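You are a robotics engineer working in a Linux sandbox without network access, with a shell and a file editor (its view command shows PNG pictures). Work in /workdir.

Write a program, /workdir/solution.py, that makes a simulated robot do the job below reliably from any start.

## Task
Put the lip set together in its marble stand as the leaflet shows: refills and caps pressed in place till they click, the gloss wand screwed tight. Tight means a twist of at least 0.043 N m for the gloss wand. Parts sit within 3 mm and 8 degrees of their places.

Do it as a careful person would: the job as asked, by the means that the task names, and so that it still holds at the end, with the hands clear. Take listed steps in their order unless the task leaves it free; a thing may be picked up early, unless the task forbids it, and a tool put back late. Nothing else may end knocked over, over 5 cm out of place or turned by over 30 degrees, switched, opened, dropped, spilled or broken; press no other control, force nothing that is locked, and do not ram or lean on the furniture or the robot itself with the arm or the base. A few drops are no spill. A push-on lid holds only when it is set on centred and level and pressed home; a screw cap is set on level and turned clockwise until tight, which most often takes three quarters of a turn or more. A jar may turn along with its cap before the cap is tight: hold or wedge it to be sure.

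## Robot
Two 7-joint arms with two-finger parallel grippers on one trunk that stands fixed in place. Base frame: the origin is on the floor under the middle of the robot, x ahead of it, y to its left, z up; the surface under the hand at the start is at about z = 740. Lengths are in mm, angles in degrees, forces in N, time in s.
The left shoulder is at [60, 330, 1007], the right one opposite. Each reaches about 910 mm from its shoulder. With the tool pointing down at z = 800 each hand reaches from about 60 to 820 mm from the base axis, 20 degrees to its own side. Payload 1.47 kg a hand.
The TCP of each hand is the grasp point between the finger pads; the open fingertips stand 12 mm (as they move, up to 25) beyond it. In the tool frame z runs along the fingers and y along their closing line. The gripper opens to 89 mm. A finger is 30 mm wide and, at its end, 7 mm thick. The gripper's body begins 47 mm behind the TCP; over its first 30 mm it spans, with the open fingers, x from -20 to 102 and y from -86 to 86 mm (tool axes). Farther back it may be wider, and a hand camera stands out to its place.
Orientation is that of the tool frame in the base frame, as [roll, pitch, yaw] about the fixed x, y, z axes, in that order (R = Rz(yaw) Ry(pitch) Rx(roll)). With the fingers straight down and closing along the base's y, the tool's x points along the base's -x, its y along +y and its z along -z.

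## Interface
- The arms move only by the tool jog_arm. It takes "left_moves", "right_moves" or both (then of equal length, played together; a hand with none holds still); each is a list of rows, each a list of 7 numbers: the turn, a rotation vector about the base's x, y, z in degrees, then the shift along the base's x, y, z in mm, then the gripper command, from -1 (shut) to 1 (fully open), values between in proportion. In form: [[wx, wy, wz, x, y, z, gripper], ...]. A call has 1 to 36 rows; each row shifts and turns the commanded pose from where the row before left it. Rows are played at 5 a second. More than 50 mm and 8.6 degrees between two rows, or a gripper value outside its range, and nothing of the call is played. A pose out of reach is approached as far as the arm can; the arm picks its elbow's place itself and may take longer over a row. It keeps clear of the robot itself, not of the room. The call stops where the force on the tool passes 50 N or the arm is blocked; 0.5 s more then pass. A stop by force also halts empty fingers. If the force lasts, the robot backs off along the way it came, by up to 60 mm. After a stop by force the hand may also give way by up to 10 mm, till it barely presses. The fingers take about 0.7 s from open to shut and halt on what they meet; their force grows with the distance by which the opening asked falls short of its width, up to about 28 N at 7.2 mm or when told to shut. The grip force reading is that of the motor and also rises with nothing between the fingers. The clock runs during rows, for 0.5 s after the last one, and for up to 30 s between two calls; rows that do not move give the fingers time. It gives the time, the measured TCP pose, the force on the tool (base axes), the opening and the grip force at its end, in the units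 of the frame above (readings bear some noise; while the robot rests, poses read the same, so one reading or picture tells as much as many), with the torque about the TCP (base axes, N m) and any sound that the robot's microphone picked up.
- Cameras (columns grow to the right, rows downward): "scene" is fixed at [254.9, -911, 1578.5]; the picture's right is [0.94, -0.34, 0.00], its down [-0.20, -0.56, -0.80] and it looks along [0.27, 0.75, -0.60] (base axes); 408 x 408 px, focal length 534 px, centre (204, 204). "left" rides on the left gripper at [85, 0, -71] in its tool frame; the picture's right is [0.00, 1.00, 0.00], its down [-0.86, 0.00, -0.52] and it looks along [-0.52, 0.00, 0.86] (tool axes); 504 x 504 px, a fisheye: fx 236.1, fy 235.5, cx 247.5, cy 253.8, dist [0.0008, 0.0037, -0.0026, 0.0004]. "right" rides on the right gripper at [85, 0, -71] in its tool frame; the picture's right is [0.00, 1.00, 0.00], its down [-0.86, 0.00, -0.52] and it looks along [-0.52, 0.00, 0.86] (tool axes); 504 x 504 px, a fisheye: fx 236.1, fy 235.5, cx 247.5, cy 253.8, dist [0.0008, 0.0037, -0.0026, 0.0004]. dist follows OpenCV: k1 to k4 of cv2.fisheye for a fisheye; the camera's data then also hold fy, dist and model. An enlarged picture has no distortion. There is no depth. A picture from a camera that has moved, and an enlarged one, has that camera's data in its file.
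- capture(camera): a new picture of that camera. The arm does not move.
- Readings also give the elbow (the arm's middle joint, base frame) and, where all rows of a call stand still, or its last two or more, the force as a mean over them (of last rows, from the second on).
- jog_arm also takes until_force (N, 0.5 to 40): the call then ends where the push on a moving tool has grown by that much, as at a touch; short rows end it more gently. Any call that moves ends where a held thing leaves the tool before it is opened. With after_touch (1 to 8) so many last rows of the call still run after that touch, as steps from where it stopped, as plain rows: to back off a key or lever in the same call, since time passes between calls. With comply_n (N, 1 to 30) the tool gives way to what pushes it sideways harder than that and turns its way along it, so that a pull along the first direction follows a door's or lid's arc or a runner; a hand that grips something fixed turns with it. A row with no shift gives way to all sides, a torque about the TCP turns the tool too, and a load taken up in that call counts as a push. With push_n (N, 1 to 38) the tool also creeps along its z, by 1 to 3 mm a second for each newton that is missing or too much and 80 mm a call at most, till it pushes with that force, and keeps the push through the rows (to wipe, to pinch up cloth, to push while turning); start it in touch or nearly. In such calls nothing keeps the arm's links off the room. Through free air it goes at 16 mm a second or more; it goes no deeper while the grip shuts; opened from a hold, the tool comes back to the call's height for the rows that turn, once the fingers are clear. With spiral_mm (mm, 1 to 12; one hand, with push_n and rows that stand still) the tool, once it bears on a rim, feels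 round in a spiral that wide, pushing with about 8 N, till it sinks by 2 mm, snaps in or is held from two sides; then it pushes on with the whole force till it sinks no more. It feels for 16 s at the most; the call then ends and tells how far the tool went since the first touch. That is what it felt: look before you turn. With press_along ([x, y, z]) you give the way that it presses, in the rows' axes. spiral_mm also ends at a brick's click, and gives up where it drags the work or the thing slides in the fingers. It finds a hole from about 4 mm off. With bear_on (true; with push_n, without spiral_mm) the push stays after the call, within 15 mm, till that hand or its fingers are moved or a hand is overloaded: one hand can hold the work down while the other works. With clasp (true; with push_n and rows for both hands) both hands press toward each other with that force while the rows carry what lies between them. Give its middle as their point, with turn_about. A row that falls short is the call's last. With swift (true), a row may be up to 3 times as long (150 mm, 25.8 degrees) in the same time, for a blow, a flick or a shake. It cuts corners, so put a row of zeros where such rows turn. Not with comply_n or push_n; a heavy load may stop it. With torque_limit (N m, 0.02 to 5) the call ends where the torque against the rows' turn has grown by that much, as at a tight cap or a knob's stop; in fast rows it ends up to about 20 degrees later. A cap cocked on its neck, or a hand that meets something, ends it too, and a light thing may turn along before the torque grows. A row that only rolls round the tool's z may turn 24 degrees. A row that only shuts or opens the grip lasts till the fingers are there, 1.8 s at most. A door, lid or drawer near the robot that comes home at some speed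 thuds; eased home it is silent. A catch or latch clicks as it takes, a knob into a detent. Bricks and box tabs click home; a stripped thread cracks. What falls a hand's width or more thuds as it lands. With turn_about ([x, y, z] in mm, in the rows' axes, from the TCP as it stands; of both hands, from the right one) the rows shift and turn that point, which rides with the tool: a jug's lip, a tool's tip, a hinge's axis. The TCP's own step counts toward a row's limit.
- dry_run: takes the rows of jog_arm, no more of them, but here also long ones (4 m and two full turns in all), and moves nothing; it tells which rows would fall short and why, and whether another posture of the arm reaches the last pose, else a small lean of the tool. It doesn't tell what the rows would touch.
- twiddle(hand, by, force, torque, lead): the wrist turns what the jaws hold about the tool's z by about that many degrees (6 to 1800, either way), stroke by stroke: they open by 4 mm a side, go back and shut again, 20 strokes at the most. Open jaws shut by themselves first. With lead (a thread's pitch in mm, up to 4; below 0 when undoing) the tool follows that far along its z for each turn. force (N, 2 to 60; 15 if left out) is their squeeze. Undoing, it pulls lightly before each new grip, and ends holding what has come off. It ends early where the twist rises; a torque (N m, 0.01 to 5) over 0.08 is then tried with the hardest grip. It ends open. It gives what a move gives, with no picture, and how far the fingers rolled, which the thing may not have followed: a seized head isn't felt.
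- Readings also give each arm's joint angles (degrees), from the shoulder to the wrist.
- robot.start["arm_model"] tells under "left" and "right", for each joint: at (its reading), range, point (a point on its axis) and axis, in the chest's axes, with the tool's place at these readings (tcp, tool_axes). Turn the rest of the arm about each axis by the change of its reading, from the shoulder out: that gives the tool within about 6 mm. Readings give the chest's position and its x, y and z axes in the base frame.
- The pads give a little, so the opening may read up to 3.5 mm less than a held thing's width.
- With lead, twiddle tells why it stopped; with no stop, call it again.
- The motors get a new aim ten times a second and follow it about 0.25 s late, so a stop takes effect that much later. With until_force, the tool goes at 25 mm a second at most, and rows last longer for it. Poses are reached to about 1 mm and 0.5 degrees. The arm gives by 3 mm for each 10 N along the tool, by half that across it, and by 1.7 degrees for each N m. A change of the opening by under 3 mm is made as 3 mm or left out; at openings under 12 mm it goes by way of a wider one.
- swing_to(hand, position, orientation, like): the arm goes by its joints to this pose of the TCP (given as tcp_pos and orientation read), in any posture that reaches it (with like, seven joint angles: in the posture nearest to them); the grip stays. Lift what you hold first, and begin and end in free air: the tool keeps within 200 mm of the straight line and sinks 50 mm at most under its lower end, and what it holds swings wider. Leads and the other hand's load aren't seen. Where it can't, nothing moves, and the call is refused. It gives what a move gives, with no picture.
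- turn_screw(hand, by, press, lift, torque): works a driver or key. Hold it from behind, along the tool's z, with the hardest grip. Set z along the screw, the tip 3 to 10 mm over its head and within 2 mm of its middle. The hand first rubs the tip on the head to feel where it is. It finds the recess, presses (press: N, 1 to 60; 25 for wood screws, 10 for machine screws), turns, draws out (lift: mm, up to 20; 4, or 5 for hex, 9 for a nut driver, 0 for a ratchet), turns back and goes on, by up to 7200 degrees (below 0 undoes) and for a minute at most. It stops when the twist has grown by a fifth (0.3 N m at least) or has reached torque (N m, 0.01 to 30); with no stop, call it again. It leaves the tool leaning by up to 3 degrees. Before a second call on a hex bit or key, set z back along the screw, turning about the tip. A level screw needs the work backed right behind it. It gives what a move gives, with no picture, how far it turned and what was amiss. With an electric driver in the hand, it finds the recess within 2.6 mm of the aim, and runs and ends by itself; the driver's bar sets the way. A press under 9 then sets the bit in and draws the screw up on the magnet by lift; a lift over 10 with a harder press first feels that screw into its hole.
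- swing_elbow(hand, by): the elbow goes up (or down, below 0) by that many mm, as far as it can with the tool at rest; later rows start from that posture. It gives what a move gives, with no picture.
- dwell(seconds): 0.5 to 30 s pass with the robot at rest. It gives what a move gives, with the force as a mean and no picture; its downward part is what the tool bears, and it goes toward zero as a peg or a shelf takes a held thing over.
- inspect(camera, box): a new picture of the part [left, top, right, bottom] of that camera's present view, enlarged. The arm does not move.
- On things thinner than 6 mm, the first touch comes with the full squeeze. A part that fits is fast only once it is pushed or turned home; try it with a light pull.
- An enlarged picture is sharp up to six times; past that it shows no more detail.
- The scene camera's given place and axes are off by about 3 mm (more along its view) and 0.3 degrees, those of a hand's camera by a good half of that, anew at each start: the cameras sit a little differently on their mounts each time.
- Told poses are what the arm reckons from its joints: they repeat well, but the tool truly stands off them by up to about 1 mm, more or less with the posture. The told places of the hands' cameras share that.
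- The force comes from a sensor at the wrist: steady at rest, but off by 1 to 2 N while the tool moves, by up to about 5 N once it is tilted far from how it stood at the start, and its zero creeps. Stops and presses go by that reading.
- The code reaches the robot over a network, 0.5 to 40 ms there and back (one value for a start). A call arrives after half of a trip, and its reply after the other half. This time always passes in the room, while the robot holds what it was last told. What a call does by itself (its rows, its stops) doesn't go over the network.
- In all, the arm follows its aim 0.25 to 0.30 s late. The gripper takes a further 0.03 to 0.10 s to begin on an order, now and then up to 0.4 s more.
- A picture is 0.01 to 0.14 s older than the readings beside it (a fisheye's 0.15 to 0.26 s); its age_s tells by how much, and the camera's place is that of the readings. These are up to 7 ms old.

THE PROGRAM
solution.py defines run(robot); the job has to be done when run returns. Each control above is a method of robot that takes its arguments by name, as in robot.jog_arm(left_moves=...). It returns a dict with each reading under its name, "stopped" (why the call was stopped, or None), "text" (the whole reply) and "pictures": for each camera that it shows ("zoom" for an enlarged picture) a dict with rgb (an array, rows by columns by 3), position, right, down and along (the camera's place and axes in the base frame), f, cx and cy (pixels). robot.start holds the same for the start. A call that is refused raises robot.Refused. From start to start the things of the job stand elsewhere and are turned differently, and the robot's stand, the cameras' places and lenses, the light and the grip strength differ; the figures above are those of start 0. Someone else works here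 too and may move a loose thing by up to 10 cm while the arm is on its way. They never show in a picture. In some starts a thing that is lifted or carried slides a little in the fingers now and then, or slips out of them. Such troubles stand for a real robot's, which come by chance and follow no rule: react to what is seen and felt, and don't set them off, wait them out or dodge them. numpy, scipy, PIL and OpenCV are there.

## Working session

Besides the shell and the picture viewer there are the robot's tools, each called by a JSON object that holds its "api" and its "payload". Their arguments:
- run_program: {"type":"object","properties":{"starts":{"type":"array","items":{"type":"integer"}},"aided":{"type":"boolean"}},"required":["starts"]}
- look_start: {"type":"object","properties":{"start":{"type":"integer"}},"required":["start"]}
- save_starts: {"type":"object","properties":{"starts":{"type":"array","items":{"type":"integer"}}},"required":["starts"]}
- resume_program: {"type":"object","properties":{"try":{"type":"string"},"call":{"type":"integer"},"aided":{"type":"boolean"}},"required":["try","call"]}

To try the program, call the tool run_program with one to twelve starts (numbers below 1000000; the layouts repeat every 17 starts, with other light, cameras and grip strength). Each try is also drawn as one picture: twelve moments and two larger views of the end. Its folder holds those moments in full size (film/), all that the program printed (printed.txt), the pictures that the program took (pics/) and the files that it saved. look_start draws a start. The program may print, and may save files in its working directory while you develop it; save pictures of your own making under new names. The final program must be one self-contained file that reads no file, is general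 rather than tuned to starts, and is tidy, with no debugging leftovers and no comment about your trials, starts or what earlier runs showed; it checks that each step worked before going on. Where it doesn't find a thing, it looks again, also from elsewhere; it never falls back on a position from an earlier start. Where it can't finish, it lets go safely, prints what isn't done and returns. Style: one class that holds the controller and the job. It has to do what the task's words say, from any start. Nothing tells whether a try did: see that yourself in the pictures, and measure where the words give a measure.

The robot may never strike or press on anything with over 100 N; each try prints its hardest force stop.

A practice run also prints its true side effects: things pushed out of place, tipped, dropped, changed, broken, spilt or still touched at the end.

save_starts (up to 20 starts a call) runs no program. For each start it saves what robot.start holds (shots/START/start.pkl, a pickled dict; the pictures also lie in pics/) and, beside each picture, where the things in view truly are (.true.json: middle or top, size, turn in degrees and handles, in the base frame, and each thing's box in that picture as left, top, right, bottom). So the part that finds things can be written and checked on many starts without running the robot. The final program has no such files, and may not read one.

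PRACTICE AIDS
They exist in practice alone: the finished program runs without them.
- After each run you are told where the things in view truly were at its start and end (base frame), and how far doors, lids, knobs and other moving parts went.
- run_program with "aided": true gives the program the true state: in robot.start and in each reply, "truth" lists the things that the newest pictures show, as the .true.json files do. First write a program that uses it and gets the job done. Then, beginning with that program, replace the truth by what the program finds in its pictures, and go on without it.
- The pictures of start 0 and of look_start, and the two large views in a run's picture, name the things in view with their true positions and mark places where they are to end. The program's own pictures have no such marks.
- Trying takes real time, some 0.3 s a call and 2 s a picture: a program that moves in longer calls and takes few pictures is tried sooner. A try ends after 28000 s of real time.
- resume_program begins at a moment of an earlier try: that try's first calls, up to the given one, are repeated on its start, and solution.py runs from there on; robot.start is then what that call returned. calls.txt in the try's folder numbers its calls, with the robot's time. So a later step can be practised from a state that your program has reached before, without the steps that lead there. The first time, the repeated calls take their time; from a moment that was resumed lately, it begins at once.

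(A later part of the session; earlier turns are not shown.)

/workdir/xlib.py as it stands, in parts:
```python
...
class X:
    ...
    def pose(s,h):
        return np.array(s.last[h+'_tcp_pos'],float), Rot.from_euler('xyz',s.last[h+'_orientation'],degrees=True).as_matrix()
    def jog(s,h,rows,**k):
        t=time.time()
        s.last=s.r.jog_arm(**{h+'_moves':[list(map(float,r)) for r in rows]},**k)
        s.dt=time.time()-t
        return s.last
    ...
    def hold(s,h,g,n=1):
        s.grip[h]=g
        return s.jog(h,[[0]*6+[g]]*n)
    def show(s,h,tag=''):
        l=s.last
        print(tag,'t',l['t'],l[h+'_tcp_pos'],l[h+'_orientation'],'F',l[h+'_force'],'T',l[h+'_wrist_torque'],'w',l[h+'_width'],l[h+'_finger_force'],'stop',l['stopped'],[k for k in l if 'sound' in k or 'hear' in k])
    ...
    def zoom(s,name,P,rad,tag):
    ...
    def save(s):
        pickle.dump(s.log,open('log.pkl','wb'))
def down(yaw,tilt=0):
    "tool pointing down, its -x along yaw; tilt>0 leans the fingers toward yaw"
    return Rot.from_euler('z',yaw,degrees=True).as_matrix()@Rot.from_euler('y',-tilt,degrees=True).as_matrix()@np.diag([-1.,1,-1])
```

View /workdir/pics/m.png

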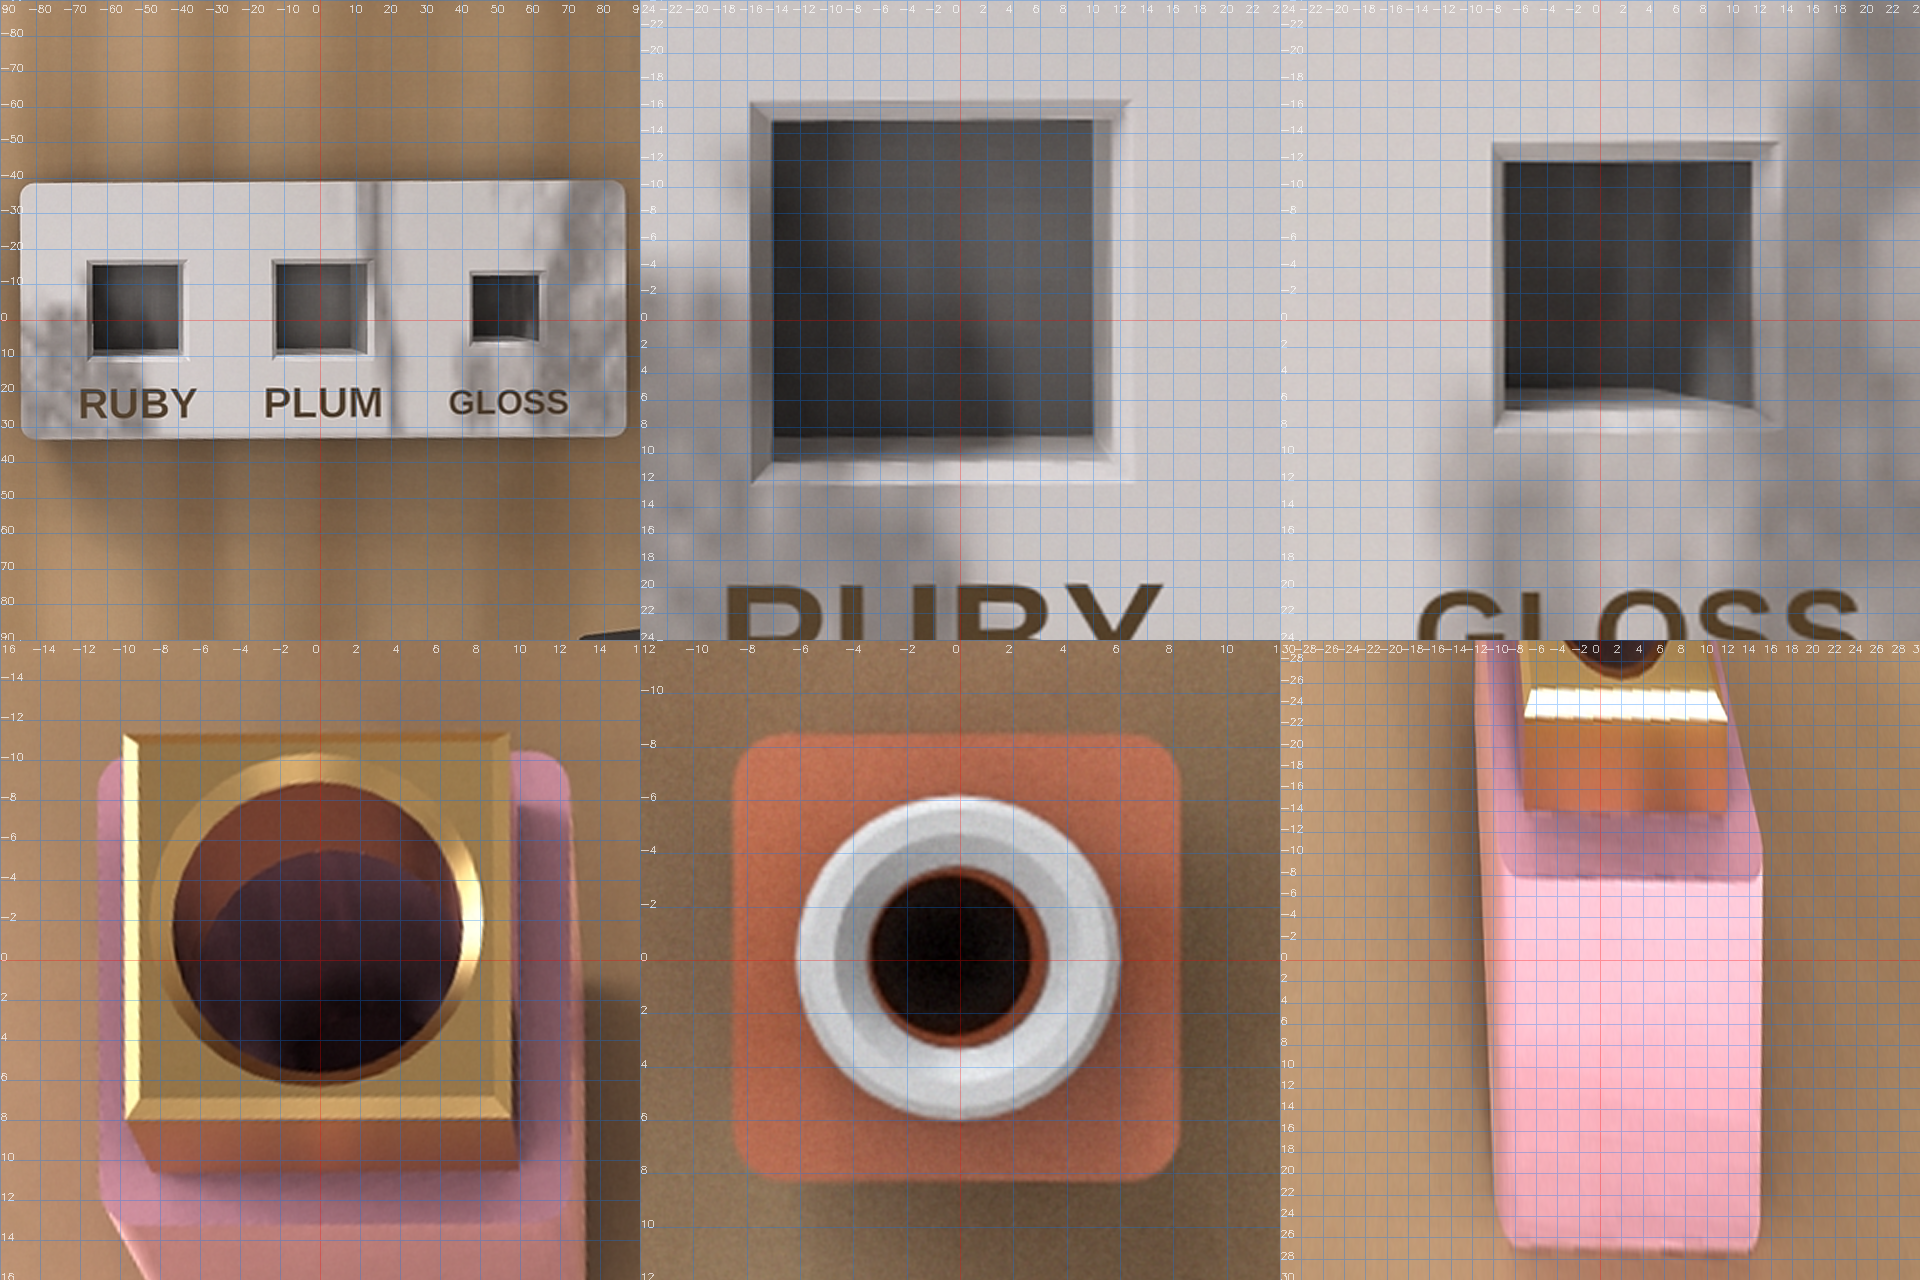

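```bash
cd /workdir; cat > kin.py <<'E'
class Kin:
    def __init__(s,start):
        s.m={}
        C=np.array(start['chest position']);A=np.array(start['chest axes']).T
        for h in ('left','right'):
            m=start['arm_model'][h]
            ax=np.array(m['axis'])@A.T; ax/=np.linalg.norm(ax,axis=1)[:,None]
            s.m[h]=dict(at=np.array(m['at']),range=np.array(m['range']),axis=ax,point=np.array(m['point'])@A.T+C,tcp=A@m['tcp']+C,R=Rot.from_matrix(A@np.array(m['tool_axes']).T).as_matrix())
    def fk(s,h,q):
        m=s.m[h]; q=np.atleast_2d(q); n=len(q)
        R=np.tile(np.eye(3),(n,1,1)); t=np.zeros((n,3)); axes=[];pts=[]
        for j in range(7):
            a=R@m['axis'][j]; p=R@m['point'][j]+t; axes.append(a);pts.append(p)
            Rj=Rot.from_rotvec(a*(q[:,j:j+1]-m['at'][j]),degrees=True).as_matrix()
            R=Rj@R; t=np.einsum('nij,nj->ni',Rj,t-p)+p
        return R@m['tcp']+t,R@m['R'],np.stack(axes,1),np.stack(pts,1)
    def ik(s,h,P,R,sw=0):
        m=s.m[h]; P=np.atleast_2d(P); n=len(P); R=np.reshape(R,(n,3,3))
        d=P-R[:,:,2]*247-m['point'][0]
        q=np.tile([0,30,0,90,0,90,0.],(n,1)); q[:,0]=np.degrees(np.arctan2(d[:,1],d[:,0]))*m['axis'][0][2]
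        p,Rq,ax,pt=s.fk(h,q); 
        v=np.einsum('nji,nj->ni',Rq,R[:,:,0]); q[:,6]=np.degrees(np.arctan2(v[:,1],v[:,0]))*np.sign(np.sum(ax[:,6]*Rq[:,:,2],1))
        for it in range(40):
            p,Rq,ax,pt=s.fk(h,q)
            e=np.concatenate([(P-p)/300,Rot.from_matrix(R@Rq.transpose(0,2,1)).as_rotvec(),(sw-ax[:,3,2:])*.3],1)
            g=np.cross(ax,ax[:,3:4])[:,:,2:]*.3; g[:,3:]=0
            J=np.concatenate([np.cross(ax,p[:,None]-pt)/300,ax,g],2)
            dq=(J@np.linalg.solve(J.transpose(0,2,1)@J+.002*np.eye(7),e[:,:,None]))[:,:,0]
            q+=np.degrees(dq/np.maximum(1,np.abs(dq).max(1,keepdims=True)/.4))
        q=(q+180)%360-180
        return q,np.linalg.norm(e[:,:6],axis=1)*300
E
cat > t1.py <<'E'
from xlib import *
exec(open('kin.py').read())
np.set_printoptions(precision=1,suppress=True,linewidth=150)
st=pickle.load(open('shots/9/start.pkl','rb')); k=Kin(st)
for e in pickle.load(open('runs/006_start9/log.pkl','rb'))[::2]:
    s=e['state']
    for h in ['left','right']:
        p,R,_,pt=k.fk(h,s[h+'_joint angles']); print(h,p[0]-s[h+'_tcp_pos'],np.linalg.norm(pt[0,4]-pt[0,0]).round(),s[h+'_joint angles'],end='  ')
    print()
for h,sg in [('left',1),('right',-1)]:
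  for P,R in [([500,300*sg,900],down(180)),([770,330*sg,800],down(180)),([790,330*sg,800],down(180)),([800,0,800],down(160,-25)),([400,0,800],down(90,0)),([500,0,770],down(180,60)),([500,100,770],down(90,-60))]:
    for sw in [0,.4]:
        q,e=k.ik(h,P,R,sw); pt=k.fk(h,q)[3][0]; print(h,P,sw,q[0],e,np.linalg.norm(pt[4]-pt[0]).round(),pt[3])
E
python3 t1.py
```

```text
left [ 0.1  0.5 -0.3] 649.0 [24.6, 65.4, -7.7, 21.3, 12.1, 105.7, -157.5]  right [0.1 0.2 0.2] 464.0 [-82.4, 28.6, 97.7, 112.1, -29.5, 74.3, -154.9]  
left [ 0.1  0.5 -0.3] 649.0 [24.6, 65.4, -7.7, 21.3, 12.1, 105.7, -157.5]  right [0.1 0.2 0.2] 464.0 [-82.4, 28.6, 97.7, 112.1, -29.5, 74.3, -154.9]  
left [-0.   0.6 -0.1] 562.0 [37.9, 38.8, -13.8, 83.2, 5.5, 50.2, -155.4]  right [0.2 0.9 0.2] 464.0 [-82.3, 28.6, 97.7, 112.1, -29.5, 74.3, -154.9]  
left [-0.   0.6 -0.1] 562.0 [37.9, 38.8, -13.8, 83.2, 5.5, 50.2, -155.4]  right [0.2 0.9 0.2] 464.0 [-82.3, 28.6, 97.7, 112.1, -29.5, 74.3, -154.9]  
left [0.1 0.5 0.2] 516.0 [-53.9, 92.3, 103.4, 97.8, -91.4, 88.5, -175.3]  right [0.1 0.7 0.2] 464.0 [-82.3, 28.6, 97.7, 112.1, -29.5, 74.3, -154.9]  
left [-0.2  0.6  0. ] 426.0 [-72.4, 79.1, 123.0, 121.3, -61.8, 111.1, -122.6]  right [0.5 0.5 0.7] 365.0 [-93.1, 34.6, 86.6, 135.1, -55.8, 28.5, -160.4]  
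left [-0.1  0.1 -0.1] 425.0 [-72.4, 79.1, 123.0, 121.4, -61.9, 111.1, -122.6]  right [ 0.   0.6 -0.7] 626.0 [-21.2, 61.5, 53.0, 53.5, -45.0, 81.7, -160.8]  
left [-0.1  0.1 -0.1] 425.0 [-72.4, 79.1, 123.0, 121.4, -61.9, 111.1, -122.6]  right [ 0.   0.6 -0.7] 626.0 [-21.2, 61.5, 53.0, 53.5, -45.0, 81.7, -160.8]  
left [-0.   0.8 -0.1] 425.0 [-72.5, 79.1, 123.0, 121.4, -61.9, 111.1, -122.6]  right [0.2 0.1 0.2] 642.0 [-18.6, 64.0, 50.3, 39.2, -43.6, 88.5, -169.4]  
left [500, 300, 900] 0 [  3.9  -0.6  -0.  129.3   0.   51.3   3.9] [0.] 391.0 [ 109.3  326.8 1300.7]
left [500, 300, 900] 0.4 [ 92.3  23.6 -93.2 128.   28.5  56.9 -17.7] [0.] 397.0 [ 107.6  213.5 1276.9]
left [770, 330, 800] 0 [ 0.  63.5 -0.  46.4 -0.  70.1  0. ] [0.] 635.0 [ 345.6  330.1 1090.8]
left [770, 330, 800] 0.4 [ 10.7  66.  -26.   45.6  24.8  72.4  -8.5] [0.] 636.0 [ 346.1  299.7 1083.3]
left [790, 330, 800] 0 [ 0.  78.1 -0.  19.7 -0.  81.6  0. ] [5.2] 649.0 [ 357.4  330.1 1016. ]
left [790, 330, 800] 0.4 [  3.7  79.3 -23.9  18.8  23.7  82.9  -3.9] [5.5] 648.0 [ 357.5  332.5 1014.2]
left [800, 0, 800] 0 [24.4 69.6 -0.  44.3 -2.8 41.2  6.1] [0.] 638.0 [ 326.7  209.1 1059.9]
left [800, 0, 800] 0.4 [ 34.4  72.1 -24.9  43.2  27.7  43.6  -4.8] [0.] 639.0 [ 314.4  182.5 1052. ]
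left [400, 0, 800] 0 [ 44.1  15.9   0.  127.3   0.   36.8 -45.9] [0.] 400.0 [ 153.8  239.1 1274.6]
left [400, 0, 800] 0.4 [ 99.4  28.6 -56.7 125.4  35.4  43.7 -70.9] [0.] 408.0 [  76.1  159.6 1250.7]
left [500, 0, 770] 0 [ 25.4  74.6   0.1  40.4  24.3 118.2  26. ] [37.9] 641.0 [ 327.6  203.  1034.5]
left [500, 0, 770] 0.4 [ 31.7  80.  -22.7  32.1  43.7 126.7  21. ] [44.5] 647.0 [ 323.2  191.3 1010.3]
left [500, 100, 770] 0 [   7.1   30.9    0.   124.7   82.8   60.  -151.8] [0.] 411.0 [ 254.1  306.2 1231.5]
left [500, 100, 770] 0.4 [  43.4   38.7  -39.7  124.7   95.6   80.2 -152.1] [0.] 411.0 [ 239.   206.9 1210.5]
right [500, -300, 900] 0 [  3.9  -0.7  -0.  129.4   0.   51.2   3.9] [0.] 391.0 [ 109.2 -326.4 1300.8]
right [500, -300, 900] 0.4 [-84.7  23.6  93.4 128.1 -28.5  56.9  25.5] [0.] 397.0 [ 123.  -439.1 1276.9]
right [770, -330, 800] 0 [-0.  63.4  0.  46.7 -0.  69.9 -0. ] [0.] 635.0 [ 345.6 -329.8 1091.5]
right [770, -330, 800] 0.4 [-10.8  65.9  26.   45.8 -24.8  72.3   8.5] [0.] 636.0 [ 346.1 -360.6 1083.9]
right [790, -330, 800] 0 [-0.  77.8  0.  20.4 -0.  81.3 -0. ] [4.9] 649.0 [ 357.6 -329.9 1017.9]
right [790, -330, 800] 0.4 [ -3.8  79.1  24.   19.3 -23.7  82.7   4. ] [5.2] 648.0 [ 357.7 -328.1 1015.6]
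right [800, 0, 800] 0 [ 28.5  76.4  -0.   29.6 -21.2  58.3  57. ] [20.8] 648.0 [ 321.1 -187.9 1025.2]
right [800, 0, 800] 0.4 [ 21.5  75.2  23.7  33.8 -47.1  60.2  63.6] [19.] 646.0 [ 327.3 -201.9 1035.8]
right [400, 0, 800] 0 [ 44.1  15.8   0.  127.4   0.   36.8 134.1] [0.] 400.0 [ 153.7 -239.  1274.7]
right [400, 0, 800] 0.4 [-11.3  28.6  56.8 125.5 -35.4  43.7 159.2] [0.] 408.0 [ 230.8 -319.1 1250.8]
right [500, 0, 770] 0 [ 25.4  74.5   0.1  40.6  24.3 118.1  25.9] [37.5] 641.0 [ 327.8 -202.7 1034.9]
right [500, 0, 770] 0.4 [ 15.9  74.6  24.   44.1   6.6 112.8  34.6] [34.1] 638.0 [ 338.1 -228.4 1038.9]
right [500, 100, 770] 0 [ 57.6  72.   -0.5  44.2 -31.7 108.5 147.1] [67.5] 638.0 [ 218.4  -81.1 1048. ]
right [500, 100, 770] 0.4 [ 52.8  83.   21.7  25.5 -51.8 124.7 148.8] [85.7] 649.0 [224.  -81.7 994.4]
```

```bash
cd /workdir; ls; cat xlib.py kin.py > solution.py; cat >> solution.py <<'E'
def G(w): return w/89*2-1
np.set_printoptions(precision=1,suppress=True,linewidth=150)
def run(robot):
    x=X(robot); k=Kin(robot.start); h='left'
    def swing(h,P,R,sw=0):
        q,e=k.ik(h,P,R,sw); t=x.last['t']
        x.last=robot.swing_to(hand=h,position=list(map(float,P)),orientation=Rot.from_matrix(R).as_euler('xyz',degrees=True).tolist(),like=q[0].tolist())
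        print('swing',P,q[0],'->',x.last[h+'_joint angles'],round(x.last['t']-t,1)); x.show(h)
    swing('right',[330,-520,1050],down(150)); print(x.last['text'])
    swing(h,[560,200,950],down(180))
    for d in [0,0,.3,.3,.3,.3,-.3,-.3,-.3,-.3,1,-1,0]:
        x.jog(h,[[0,0,0,d,0,0,1]]); x.show(h,f'dx {d}')
    for d in [.3,.3,-.3,-.3]:
        x.jog(h,[[0,0,d,0,0,0,1]]); x.show(h,f'dyaw {d}')
    x.jog(h,[[0,0,0,0,0,-40,1]]*2); x.show(h,'down80')
    x.jog(h,[[0,0,0,0,0,0,1]]); x.show(h,'0')
    x.jog(h,[[0,0,0,0,0,40,1]]*2); x.show(h,'up80')
    x.jog(h,[[0,0,0,0,0,-10,1]]*8); x.show(h,'down80 slow')
    x.jog(h,[[0,0,0,0,0,10,1]]*8); x.show(h,'up80 slow')
    print(x.last[h+'_joint angles'])
    swing(h,[560,200,950],down(30))
    swing(h,[560,200,950],down(-60))
    swing(h,[560,0,950],down(150,-40))
    swing(h,[560,0,950],down(0,30),.4)
    x.jog(h,[[0,0,0,0,0,-10,1]]*8); x.show(h,'down80 slow'); print(x.last[h+'_joint angles'])
    r=robot.dry_run(left_moves=[[0,0,0,500,0,0,1]]); print(r['text'], [a for a in r])
E
```

```text
grid.py
kin.py
lay.py
mont.py
pics
rect.py
runs
shots
solution.py
start0
t1.py
xlib.py
```

{"api": "run_program", "payload": {"starts": [7], "aided": true}}

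```text
start 7: the program ran to its end; ended at 47 s after 30 calls; force stops 0; side effects: none; picture: runs/007_start7/film.png
truly, at the start (base frame, mm): marble lipstick stand middle [490.0, 29.0, 753.0], turned -46.0 degrees; lipstick case middle [617.0, 165.0, 762.0], turned -164.0 degrees; lipstick case middle [599.0, 277.0, 762.0], turned 12.0 degrees; lip gloss tube middle [679.0, -128.0, 772.0], turned 24.0 degrees; lipstick refill middle [588.0, -258.0, 778.0], turned -113.0 degrees; square lipstick cap middle [665.0, 19.0, 752.0], turned 176.0 degrees; lipstick refill middle [605.0, -217.0, 778.0], turned -113.0 degrees; square lipstick cap middle [694.0, 254.0, 752.0], turned -174.0 degrees; gloss wand middle [567.0, -310.0, 799.0], turned -113.0 degrees; refill holder middle [585.0, -265.0, 771.0], turned -113.0 degrees
truly, at the end (base frame, mm): marble lipstick stand middle [490.0, 29.0, 753.0], turned -46.0 degrees; lipstick case middle [617.0, 165.0, 762.0], turned -164.0 degrees; lipstick case middle [599.0, 277.0, 762.0], turned 12.0 degrees; lip gloss tube middle [679.0, -128.0, 772.0], turned 24.0 degrees; lipstick refill middle [588.0, -258.0, 778.0], turned -113.0 degrees; square lipstick cap middle [665.0, 19.0, 752.0], turned 176.0 degrees; lipstick refill middle [605.0, -217.0, 778.0], turned -113.0 degrees; square lipstick cap middle [694.0, 254.0, 752.0], turned -174.0 degrees; gloss wand middle [567.0, -310.0, 799.0], turned -113.0 degrees; refill holder middle [585.0, -265.0, 771.0], turned -113.0 degrees; lip set leaflet middle [878.0, 36.0, 873.0], turned -83.0 degrees
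88.8 0.1 stop None []
dyaw 0.3 t 18.2 [560.0, 199.5, 949.9] [-179.8, -0.1, 0.1] F [-0.4, 0.5, 0.2] T [-0.06, -0.05, 0.0] w 88.8 0.1 stop None []
dyaw 0.3 t 18.9 [559.9, 199.5, 949.9] [-179.8, -0.1, 0.6] F [-0.3, 0.3, 0.0] T [-0.05, -0.04, -0.01] w 88.8 0.0 stop None []
dyaw -0.3 t 19.7 [559.9, 199.5, 949.9] [-179.8, -0.1, 0.6] F [-0.3, 0.2, 0.0] T [-0.03, -0.04, 0.0] w 88.8 0.0 stop None []
dyaw -0.3 t 20.5 [559.9, 199.5, 949.9] [-179.8, -0.1, 0.0] F [-0.6, 0.2, -0.3] T [-0.02, -0.09, 0.0] w 88.8 0.1 stop None []
down80 t 21.5 [560.5, 199.8, 870.4] [-179.8, -0.1, 0.1] F [0.2, 0.0, 0.2] T [0.0, 0.02, -0.01] w 88.8 0.0 stop None []
0 t 22.3 [560.0, 199.9, 870.0] [-179.8, -0.1, 0.1] F [0.0, 0.1, 0.0] T [-0.01, 0.01, 0.0] w 88.8 0.0 stop None []
up80 t 23.2 [559.7, 200.0, 949.3] [-179.8, -0.1, 0.1] F [-0.6, 0.5, -0.3] T [-0.06, -0.08, 0.01] w 88.8 0.1 stop None []
down80 slow t 25.4 [560.1, 200.1, 870.2] [-179.8, -0.1, 0.1] F [0.0, -0.1, -0.3] T [0.01, -0.01, 0.0] w 88.8 0.0 stop None []
up80 slow t 27.6 [560.2, 200.2, 950.3] [-179.8, -0.1, 0.1] F [-0.1, 0.0, -0.1] T [0.01, -0.01, -0.01] w 88.8 0.0 stop None []
[15.9, 9.7, -1.4, 107.9, 0.0, 62.3, 14.6]
swing [560, 200, 950] [  14.6    9.8   -0.   107.9    0.    62.4 -135.4] -> [11.9, 9.7, 2.8, 107.9, -0.5, 62.3, -135.0] 3.7
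 t 31.3 [560.2, 200.2, 950.2] [-179.9, 0.1, -150.0] F [0.4, -0.3, 0.0] T [0.05, 0.06, 0.0] w 88.8 0.1 stop None []
swing [560, 200, 950] [ 14.6   9.7  -0.  107.9   0.   62.4 134.6] -> [16.9, 9.6, -2.6, 108.1, 0.6, 62.2, 134.2] 6.1
 t 37.4 [560.2, 200.3, 950.1] [179.9, 0.2, 120.0] F [0.1, 0.0, -0.1] T [-0.01, 0.02, 0.0] w 88.8 0.1 stop None []
swing [560, 0, 950] [ 31.6   8.2  -0.  128.6 -17.9   3.3  19.1] -> [29.1, 8.1, 2.3, 128.5, -19.6, 3.6, 20.6] 3.0
 t 40.4 [560.1, 0.2, 950.4] [179.9, -39.9, -29.8] F [1.3, -0.1, -0.5] T [-0.01, 0.12, -0.04] w 88.8 0.1 stop None []
swing [560, 0, 950] [  98.9   25.9  -66.3  115.5    9.9   29.5 -147.7] -> [96.5, 23.4, -63.5, 116.0, 4.7, 28.7, -144.0] 4.0
 t 44.4 [560.1, 0.6, 949.6] [-179.7, 30.2, -179.8] F [0.8, -0.6, -0.1] T [0.08, 0.1, 0.07] w 88.8 0.0 stop None []
down80 slow t 46.5 [560.3, -0.3, 869.1] [-179.7, 30.2, -179.8] F [0.6, -0.5, -0.1] T [0.08, 0.07, 0.06] w 88.8 0.1 stop None []
[87.5, 30.8, -52.6, 119.5, 11.8, 17.9, -146.3]
left hand would fall short: row 1 (row 1: the arm is stretched; short by 242.0 mm and 0.0 degrees; no clear posture reaches the last pose from here) ['stopped', 'text', 'left hand would fall short', 'truth', 'pictures']
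```

```bash
cd /workdir; d=$(ls -d runs/* | tail -1); echo $d; cut -c1-150 $d/printed.txt | head -60
```

```text
runs/007_start7
swing [330, -520, 1050] [-35.2 -29.2  -0.  130.6  -0.   78.6  -5.2] -> [-35.9, -29.2, 0.5, 130.7, 0.4, 78.5, -5.5] 3.4
 t 3.4 [329.8, -520.4, 1049.4] [-179.9, 0.0, -30.1] F [0.1, -0.3, 0.1] T [0.05, 0.03, 0.01] w 88.8 0.1 stop None []
t: 3.4
left_tcp_pos: [382.0, 86.5, 1081.6]
left_orientation: [-180.0, 0.0, -179.9]
left_force: [0.3, 0.1, -0.2]
left_wrist_torque: [-0.01, 0.03, -0.01]
left_width: 88.8
left_finger_force: 0.0
left_joint angles: [42.2, -14.6, -4.4, 113.3, -1.1, 81.2, -141.8]
left_elbow: [46.1, 349.1, 1303.9]
right_tcp_pos: [329.8, -520.4, 1049.4]
right_orientation: [-179.9, 0.0, -30.1]
right_force: [0.1, -0.3, 0.1]
right_wrist_torque: [0.05, 0.03, 0.01]
right_width: 88.8
right_finger_force: 0.1
right_joint angles: [-35.9, -29.2, 0.5, 130.7, 0.4, 78.5, -5.5]
right_elbow: [-18.0, -272.9, 1288.2]
chest position: [-0.0, 0.0, 1007.1]
chest axes: [[1.0, 0.0, 0.0], [0.0, 1.0, 0.0], [0.0, 0.0, 1.0]]
swing [560, 200, 950] [ 14.6   9.8  -0.  107.9   0.   62.4  14.6] -> [16.6, 9.7, -2.0, 108.0, 0.2, 62.3, 14.7] 3.8
 t 7.2 [560.0, 199.6, 949.8] [-179.8, -0.1, 0.2] F [-0.1, 0.5, 0.4] T [-0.07, -0.02, 0.0] w 88.8 0.0 stop None []
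dx 0 t 8.0 [560.2, 199.7, 950.0] [-179.8, -0.1, 0.1] F [0.1, 0.2, 0.4] T [-0.04, 0.0, 0.0] w 88.8 0.1 stop None []
dx 0 t 8.8 [560.2, 199.7, 950.0] [-179.8, -0.1, 0.1] F [0.1, 0.3, 0.4] T [-0.04, 0.01, 0.0] w 88.8 0.1 stop None []
dx 0.3 t 9.6 [560.2, 199.7, 950.0] [-179.8, -0.1, 0.1] F [-0.1, 0.3, 0.4] T [-0.04, -0.02, 0.0] w 88.8 0.1 stop None []
dx 0.3 t 10.4 [560.2, 199.7, 950.0] [-179.8, -0.1, 0.1] F [0.0, 0.3, 0.3] T [-0.05, 0.01, 0.0] w 88.8 0.1 stop None []
dx 0.3 t 11.1 [560.8, 199.5, 949.7] [-179.8, -0.1, 0.1] F [-0.1, 0.4, 0.3] T [-0.06, -0.02, 0.0] w 88.8 0.2 stop None []
dx 0.3 t 11.9 [560.8, 199.5, 949.8] [-179.8, -0.1, 0.1] F [-0.2, 0.3, 0.3] T [-0.05, -0.04, 0.0] w 88.8 0.0 stop None []
dx -0.3 t 12.7 [560.8, 199.5, 949.8] [-179.8, -0.1, 0.1] F [-0.1, 0.2, 0.2] T [-0.04, -0.02, 0.0] w 88.8 0.0 stop None []
dx -0.3 t 13.5 [560.8, 199.5, 949.8] [-179.8, -0.1, 0.1] F [-0.2, 0.2, 0.2] T [-0.03, -0.04, -0.01] w 88.8 0.1 stop None []
dx -0.3 t 14.3 [560.0, 200.0, 949.8] [-179.8, -0.1, 0.1] F [-0.5, 0.2, -0.3] T [-0.03, -0.07, 0.0] w 88.8 0.1 stop None []
dx -0.3 t 15.0 [560.0, 199.9, 949.8] [-179.8, -0.1, 0.1] F [-0.5, 0.3, -0.2] T [-0.05, -0.07, 0.0] w 88.8 0.1 stop None []
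dx 1 t 15.8 [561.0, 199.5, 950.0] [-179.8, -0.1, 0.1] F [-0.4, 0.4, 0.0] T [-0.06, -0.06, 0.0] w 88.8 0.1 stop None []
dx -1 t 16.6 [559.9, 199.5, 950.0] [-179.8, -0.1, 0.1] F [-0.3, 0.4, 0.2] T [-0.06, -0.05, 0.0] w 88.8 0.0 stop None []
dx 0 t 17.4 [560.0, 199.5, 950.0] [-179.8, -0.1, 0.1] F [-0.3, 0.3, 0.3] T [-0.04, -0.06, 0.0] w 88.8 0.1 stop None []
dyaw 0.3 t 18.2 [560.0, 199.5, 949.9] [-179.8, -0.1, 0.1] F [-0.4, 0.5, 0.2] T [-0.06, -0.05, 0.0] w 88.8 0.1 stop None []
dyaw 0.3 t 18.9 [559.9, 199.5, 949.9] [-179.8, -0.1, 0.6] F [-0.3, 0.3, 0.0] T [-0.05, -0.04, -0.01] w 88.8 0.0 stop None []
dyaw -0.3 t 19.7 [559.9, 199.5, 949.9] [-179.8, -0.1, 0.6] F [-0.3, 0.2, 0.0] T [-0.03, -0.04, 0.0] w 88.8 0.0 stop None []
dyaw -0.3 t 20.5 [559.9, 199.5, 949.9] [-179.8, -0.1, 0.0] F [-0.6, 0.2, -0.3] T [-0.02, -0.09, 0.0] w 88.8 0.1 stop None []
down80 t 21.5 [560.5, 199.8, 870.4] [-179.8, -0.1, 0.1] F [0.2, 0.0, 0.2] T [0.0, 0.02, -0.01] w 88.8 0.0 stop None []
0 t 22.3 [560.0, 199.9, 870.0] [-179.8, -0.1, 0.1] F [0.0, 0.1, 0.0] T [-0.01, 0.01, 0.0] w 88.8 0.0 stop None []
up80 t 23.2 [559.7, 200.0, 949.3] [-179.8, -0.1, 0.1] F [-0.6, 0.5, -0.3] T [-0.06, -0.08, 0.01] w 88.8 0.1 stop None []
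down80 slow t 25.4 [560.1, 200.1, 870.2] [-179.8, -0.1, 0.1] F [0.0, -0.1, -0.3] T [0.01, -0.01, 0.0] w 88.8 0.0 stop None []
up80 slow t 27.6 [560.2, 200.2, 950.3] [-179.8, -0.1, 0.1] F [-0.1, 0.0, -0.1] T [0.01, -0.01, -0.01] w 88.8 0.0 stop None []
[15.9, 9.7, -1.4, 107.9, 0.0, 62.3, 14.6]
swing [560, 200, 950] [  14.6    9.8   -0.   107.9    0.    62.4 -135.4] -> [11.9, 9.7, 2.8, 107.9, -0.5, 62.3, -135.0] 3.7
 t 31.3 [560.2, 200.2, 950.2] [-179.9, 0.1, -150.0] F [0.4, -0.3, 0.0] T [0.05, 0.06, 0.0] w 88.8 0.1 stop None []
swing [560, 200, 950] [ 14.6   9.7  -0.  107.9   0.   62.4 134.6] -> [16.9, 9.6, -2.6, 108.1, 0.6, 62.2, 134.2] 6.1
 t 37.4 [560.2, 200.3, 950.1] [179.9, 0.2, 120.0] F [0.1, 0.0, -0.1] T [-0.01, 0.02, 0.0] w 88.8 0.1 stop None []
swing [560, 0, 950] [ 31.6   8.2  -0.  128.6 -17.9   3.3  19.1] -> [29.1, 8.1, 2.3, 128.5, -19.6, 3.6, 20.6] 3.0
 t 40.4 [560.1, 0.2, 950.4] [179.9, -39.9, -29.8] F [1.3, -0.1, -0.5] T [-0.01, 0.12, -0.04] w 88.8 0.1 stop None []
swing [560, 0, 950] [  98.9   25.9  -66.3  115.5    9.9   29.5 -147.7] -> [96.5, 23.4, -63.5, 116.0, 4.7, 28.7, -144.0] 4.0
 t 44.4 [560.1, 0.6, 949.6] [-179.7, 30.2, -179.8] F [0.8, -0.6, -0.1] T [0.08, 0.1, 0.07] w 88.8 0.0 stop None []
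down80 slow t 46.5 [560.3, -0.3, 869.1] [-179.7, 30.2, -179.8] F [0.6, -0.5, -0.1] T [0.08, 0.07, 0.06] w 88.8 0.1 stop None []
[87.5, 30.8, -52.6, 119.5, 11.8, 17.9, -146.3]
left hand would fall short: row 1 (row 1: the arm is stretched; short by 242.0 mm and 0.0 degrees; no clear posture reaches the last pose from here) [
```

```bash
cd /workdir; cat > xl2.py <<'E'
def G(w): return w/89*2-1
np.set_printoptions(precision=1,suppress=True,linewidth=150)
def ax(d): d=np.radians(d); return np.array([np.cos(d),np.sin(d),0])
class Y(X):
    def __init__(s,robot):
        X.__init__(s,robot); s.k=Kin(robot.start); s.cmd={h:s.pose(h) for h in ('left','right')}
        s.grip={h:(1.0 if robot.start[h+'_width']>85 else -1 if robot.start[h+'_finger_force']>5 else G(robot.start[h+'_width'])) for h in ('left','right')}
    def swing(s,h,P,R,sw=0):
        q,e=s.k.ik(h,P,R,sw)
        s.last=s.r.swing_to(hand=h,position=list(map(float,P)),orientation=Rot.from_matrix(R).as_euler('xyz',degrees=True).tolist(),like=q[0].tolist())
        s.cmd[h]=(np.array(P,float),R)
    def move(s,h,p=None,R=None,g=None,step=30,**k):
        p0,R0=s.cmd[h]
        p=p0 if p is None else np.array(p,float); R=R0 if R is None else R
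        if g is not None: s.grip[h]=g
        w=Rot.from_matrix(R@R0.T).as_rotvec(degrees=True); d=p-p0
        n=int(max(1,np.ceil(np.linalg.norm(d)/step),np.ceil(np.linalg.norm(w)/8)))
        rows=[list(w/n)+list(d/n)+[s.grip[h]]]*n
        s.jog(h,rows,**k)
        s.cmd[h]=s.pose(h) if (s.last['stopped'] or 'push_n' in k) else (p,R)
        return s.last
    def show(s,h,tag=''):
        X.show(s,h,tag)
        ex=[l for l in s.last['text'].split('\n') if not l.startswith(('t:','left_','right_','chest','left joints','right joints'))]
        if ex: print('    >>',ex,[k for k in s.last if not k.startswith(('left','right','chest')) and k not in('t','text','truth','pictures','stopped')])
    def th(s,name,near=None):
        c=[t for t in s.last['truth'] if name in t['name']]
        if near is not None: c.sort(key=lambda t:np.linalg.norm(np.array(t['centre'][:2])-near[:2]))
        return c[0]
    def say(s,name,near=None):
        t=s.th(name,near); print('    truth',t['name'],t['centre'],t['yaw'],t['tilt'],t['foot_top_z'])
    def up(s,h,z=950): s.move(h,[*s.cmd[h][0][:2],z])
    def pick(s,h,P,R,w):
        s.swing(h,[P[0],P[1],950],R); s.move(h,P,g=G(w+16)); s.move(h); s.hold(h,-1); s.show(h,'gripped'); s.up(h)
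E
cat xlib.py kin.py xl2.py > solution.py; cat >> solution.py <<'E'
def run(robot):
    x=Y(robot); S=np.array([490,29,0.]); a=ax(-46)
    x.swing('right',[330,-520,1050],down(150))
    h='left'
    for C,yaw,off in [([617,165],-164+0,-52),([599,277],12+180,0)]:
        x.pick(h,np.array([*C,762+24.]),down(yaw),25)
        T=S+a*off; R=down(-46+270)
        x.swing(h,T+[0,0,950],R); x.move(h,T+[0,0,766+46+8]); x.show(h,'hover'); x.say('case',T); x.zoom(h,T+[0,0,775],45,f'case{off}_hover')
        x.move(h,T+[0,0,766+24+2],step=2,until_force=5); x.show(h,'in'); x.say('case',T)
        x.hold(h,G(35)); x.show(h,'open'); x.say('case',T); x.up(h); x.zoom(h,T+[0,0,775],45,f'case{off}_done');x.say('case',T)
    x.swing('left',[330,520,1050],down(210)); h='right'
    x.pick(h,np.array([679,-128,775+24.]),down(24+180),18)
    T=S+a*52; R=down(-46+270)
    x.swing(h,T+[0,0,950],R); x.move(h,T+[0,0,766+59+8]); x.show(h,'hover'); x.say('tube',T); x.zoom(h,T+[0,0,775],45,f'tube_hover')
    x.move(h,T+[0,0,795],step=2,until_force=5); x.show(h,'in'); x.say('tube',T)
    x.hold(h,G(30)); x.up(h); x.say('tube',T)
    for C,off in [([588,-258],-52),([605,-217],0)]:
        x.pick(h,np.array([*C,784+24.]),down(-113+270),14)
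        T=S+a*off
        x.swing(h,T+[0,0,950],R); x.move(h,T+[0,0,794+64+6]); x.show(h,'hover'); x.say('refill',T); x.zoom(h,T+[0,0,800],45,f'refill{off}_hover')
        for f in [3,6,10,15,20]:
            x.move(h,T+[0,0,812],step=2,until_force=f); x.show(h,f'in {f}'); x.say('refill',T)
            if 'click' in x.last['text']: break
        x.zoom(h,T+[0,0,800],45,f'refill{off}_in')
        x.hold(h,G(26)); x.up(h); x.say('refill',T)
    x.save()
E
```

```text
(no output)
```

{"api": "run_program", "payload": {"starts": [7], "aided": true}}

```text
start 7: the program ran to its end; ended at 107 s after 69 calls; force stops 0; side effects: none; picture: runs/008_start7/film.png
truly, at the start (base frame, mm): marble lipstick stand middle [490.0, 29.0, 753.0], turned -46.0 degrees; lipstick case middle [617.0, 165.0, 762.0], turned -164.0 degrees; lipstick case middle [599.0, 277.0, 762.0], turned 12.0 degrees; lip gloss tube middle [679.0, -128.0, 772.0], turned 24.0 degrees; lipstick refill middle [588.0, -258.0, 778.0], turned -113.0 degrees; square lipstick cap middle [665.0, 19.0, 752.0], turned 176.0 degrees; lipstick refill middle [605.0, -217.0, 778.0], turned -113.0 degrees; square lipstick cap middle [694.0, 254.0, 752.0], turned -174.0 degrees; gloss wand middle [567.0, -310.0, 799.0], turned -113.0 degrees; refill holder middle [585.0, -265.0, 771.0], turned -113.0 degrees
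truly, at the end (base frame, mm): marble lipstick stand middle [490.0, 29.0, 753.0], turned -46.0 degrees; lipstick case middle [454.0, 66.0, 770.0], turned -136.0 degrees; lipstick case middle [597.0, 283.0, 762.0], turned -5.0 degrees; lip gloss tube middle [578.0, -27.0, 772.0], turned 48.0 degrees; lipstick refill middle [454.0, 66.0, 791.0], turned -46.0 degrees; square lipstick cap middle [665.0, 19.0, 752.0], turned 176.0 degrees; lipstick refill middle [578.0, -94.0, 747.0], turned 156.0 degrees; square lipstick cap middle [694.0, 254.0, 752.0], turned -174.0 degrees; gloss wand middle [566.0, -310.0, 799.0], turned -112.0 degrees; refill holder middle [585.0, -265.0, 771.0], turned -112.0 degrees; lip set leaflet middle [878.0, 36.0, 873.0], turned -83.0 degrees
; the commanded pose now lies on the row's line, as far along as the tool got []
    >> ["stopped in row 5 (right hand): the force on the tool changed by as much as was asked; the commanded pose now lies on the row's line, as far along as the tool got"] ['stopped in row 5 (right hand)']
    truth lipstick refill [455.0, 67.0, 824.0] -46.0 0 [790.0, 858.0]
in 15 t 80.7 [454.3, 67.0, 821.4] [179.9, -0.1, 44.0] F [-0.2, -0.6, 1.0] T [0.0, 0.02, 0.0] w 14.0 27.7 stop stopped in row 21 (right hand): the force on the tool changed by as much as was asked; the commanded pose now lies on the row's line, as far along as the tool got []
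    >> ["stopped in row 21 (right hand): the force on the tool changed by as much as was asked; the commanded pose now lies on the row's line, as far along as the tool got"] ['stopped in row 21 (right hand)']
    truth lipstick refill [454.0, 67.0, 791.0] -46.0 0 [757.0, 825.0]
in 20 t 82.2 [454.4, 67.1, 821.0] [179.9, -0.2, 44.0] F [-4.4, -4.3, 15.2] T [-0.12, 0.19, 0.0] w 14.0 28.3 stop None []
    truth lipstick refill [455.0, 67.0, 791.0] -46.0 0 [757.0, 825.0]
    truth lipstick refill [454.0, 66.0, 791.0] -46.0 0 [757.0, 825.0]
gripped t 90.8 [605.0, -217.2, 808.8] [-179.9, 0.1, -22.8] F [0.3, -0.2, -0.1] T [0.03, 0.05, 0.01] w 14.0 28.0 stop None []
hover t 94.9 [544.6, -51.4, 865.3] [179.9, 0.1, 20.2] F [0.0, 0.0, 0.2] T [0.01, -0.02, 0.01] w 0.0 22.8 stop None []
    truth lipstick refill [454.0, 66.0, 791.0] -46.0 0 [757.0, 825.0]
in 3 t 100.9 [544.9, -51.4, 812.4] [179.9, 0.1, 20.2] F [0.1, -0.2, 0.2] T [0.04, 0.02, 0.0] w 0.0 23.1 stop None []
    truth lipstick refill [454.0, 66.0, 791.0] -46.0 0 [757.0, 825.0]
in 6 t 101.7 [545.0, -51.4, 812.5] [179.9, 0.0, 20.2] F [0.1, -0.2, -0.1] T [0.04, 0.03, 0.01] w 0.0 22.7 stop None []
    truth lipstick refill [454.0, 66.0, 791.0] -46.0 0 [757.0, 825.0]
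in 10 t 102.4 [545.0, -51.4, 812.5] [179.9, 0.0, 20.2] F [0.2, -0.1, 0.0] T [0.02, 0.04, 0.01] w 0.0 23.0 stop None []
    truth lipstick refill [454.0, 66.0, 791.0] -46.0 0 [757.0, 825.0]
in 15 t 103.2 [545.0, -51.4, 812.5] [179.9, 0.0, 20.2] F [0.2, -0.4, 0.3] T [0.06, 0.03, 0.0] w 0.0 22.7 stop None []
    truth lipstick refill [454.0, 66.0, 791.0] -46.0 0 [757.0, 825.0]
in 20 t 104.0 [545.0, -51.4, 812.5] [179.9, 0.0, 20.2] F [0.3, -0.4, -0.1] T [0.07, 0.05, 0.01] w 0.0 22.7 stop None []
    truth lipstick refill [454.0, 66.0, 791.0] -46.0 0 [757.0, 825.0]
    truth lipstick refill [454.0, 66.0, 791.0] -46.0 0 [757.0, 825.0]
```

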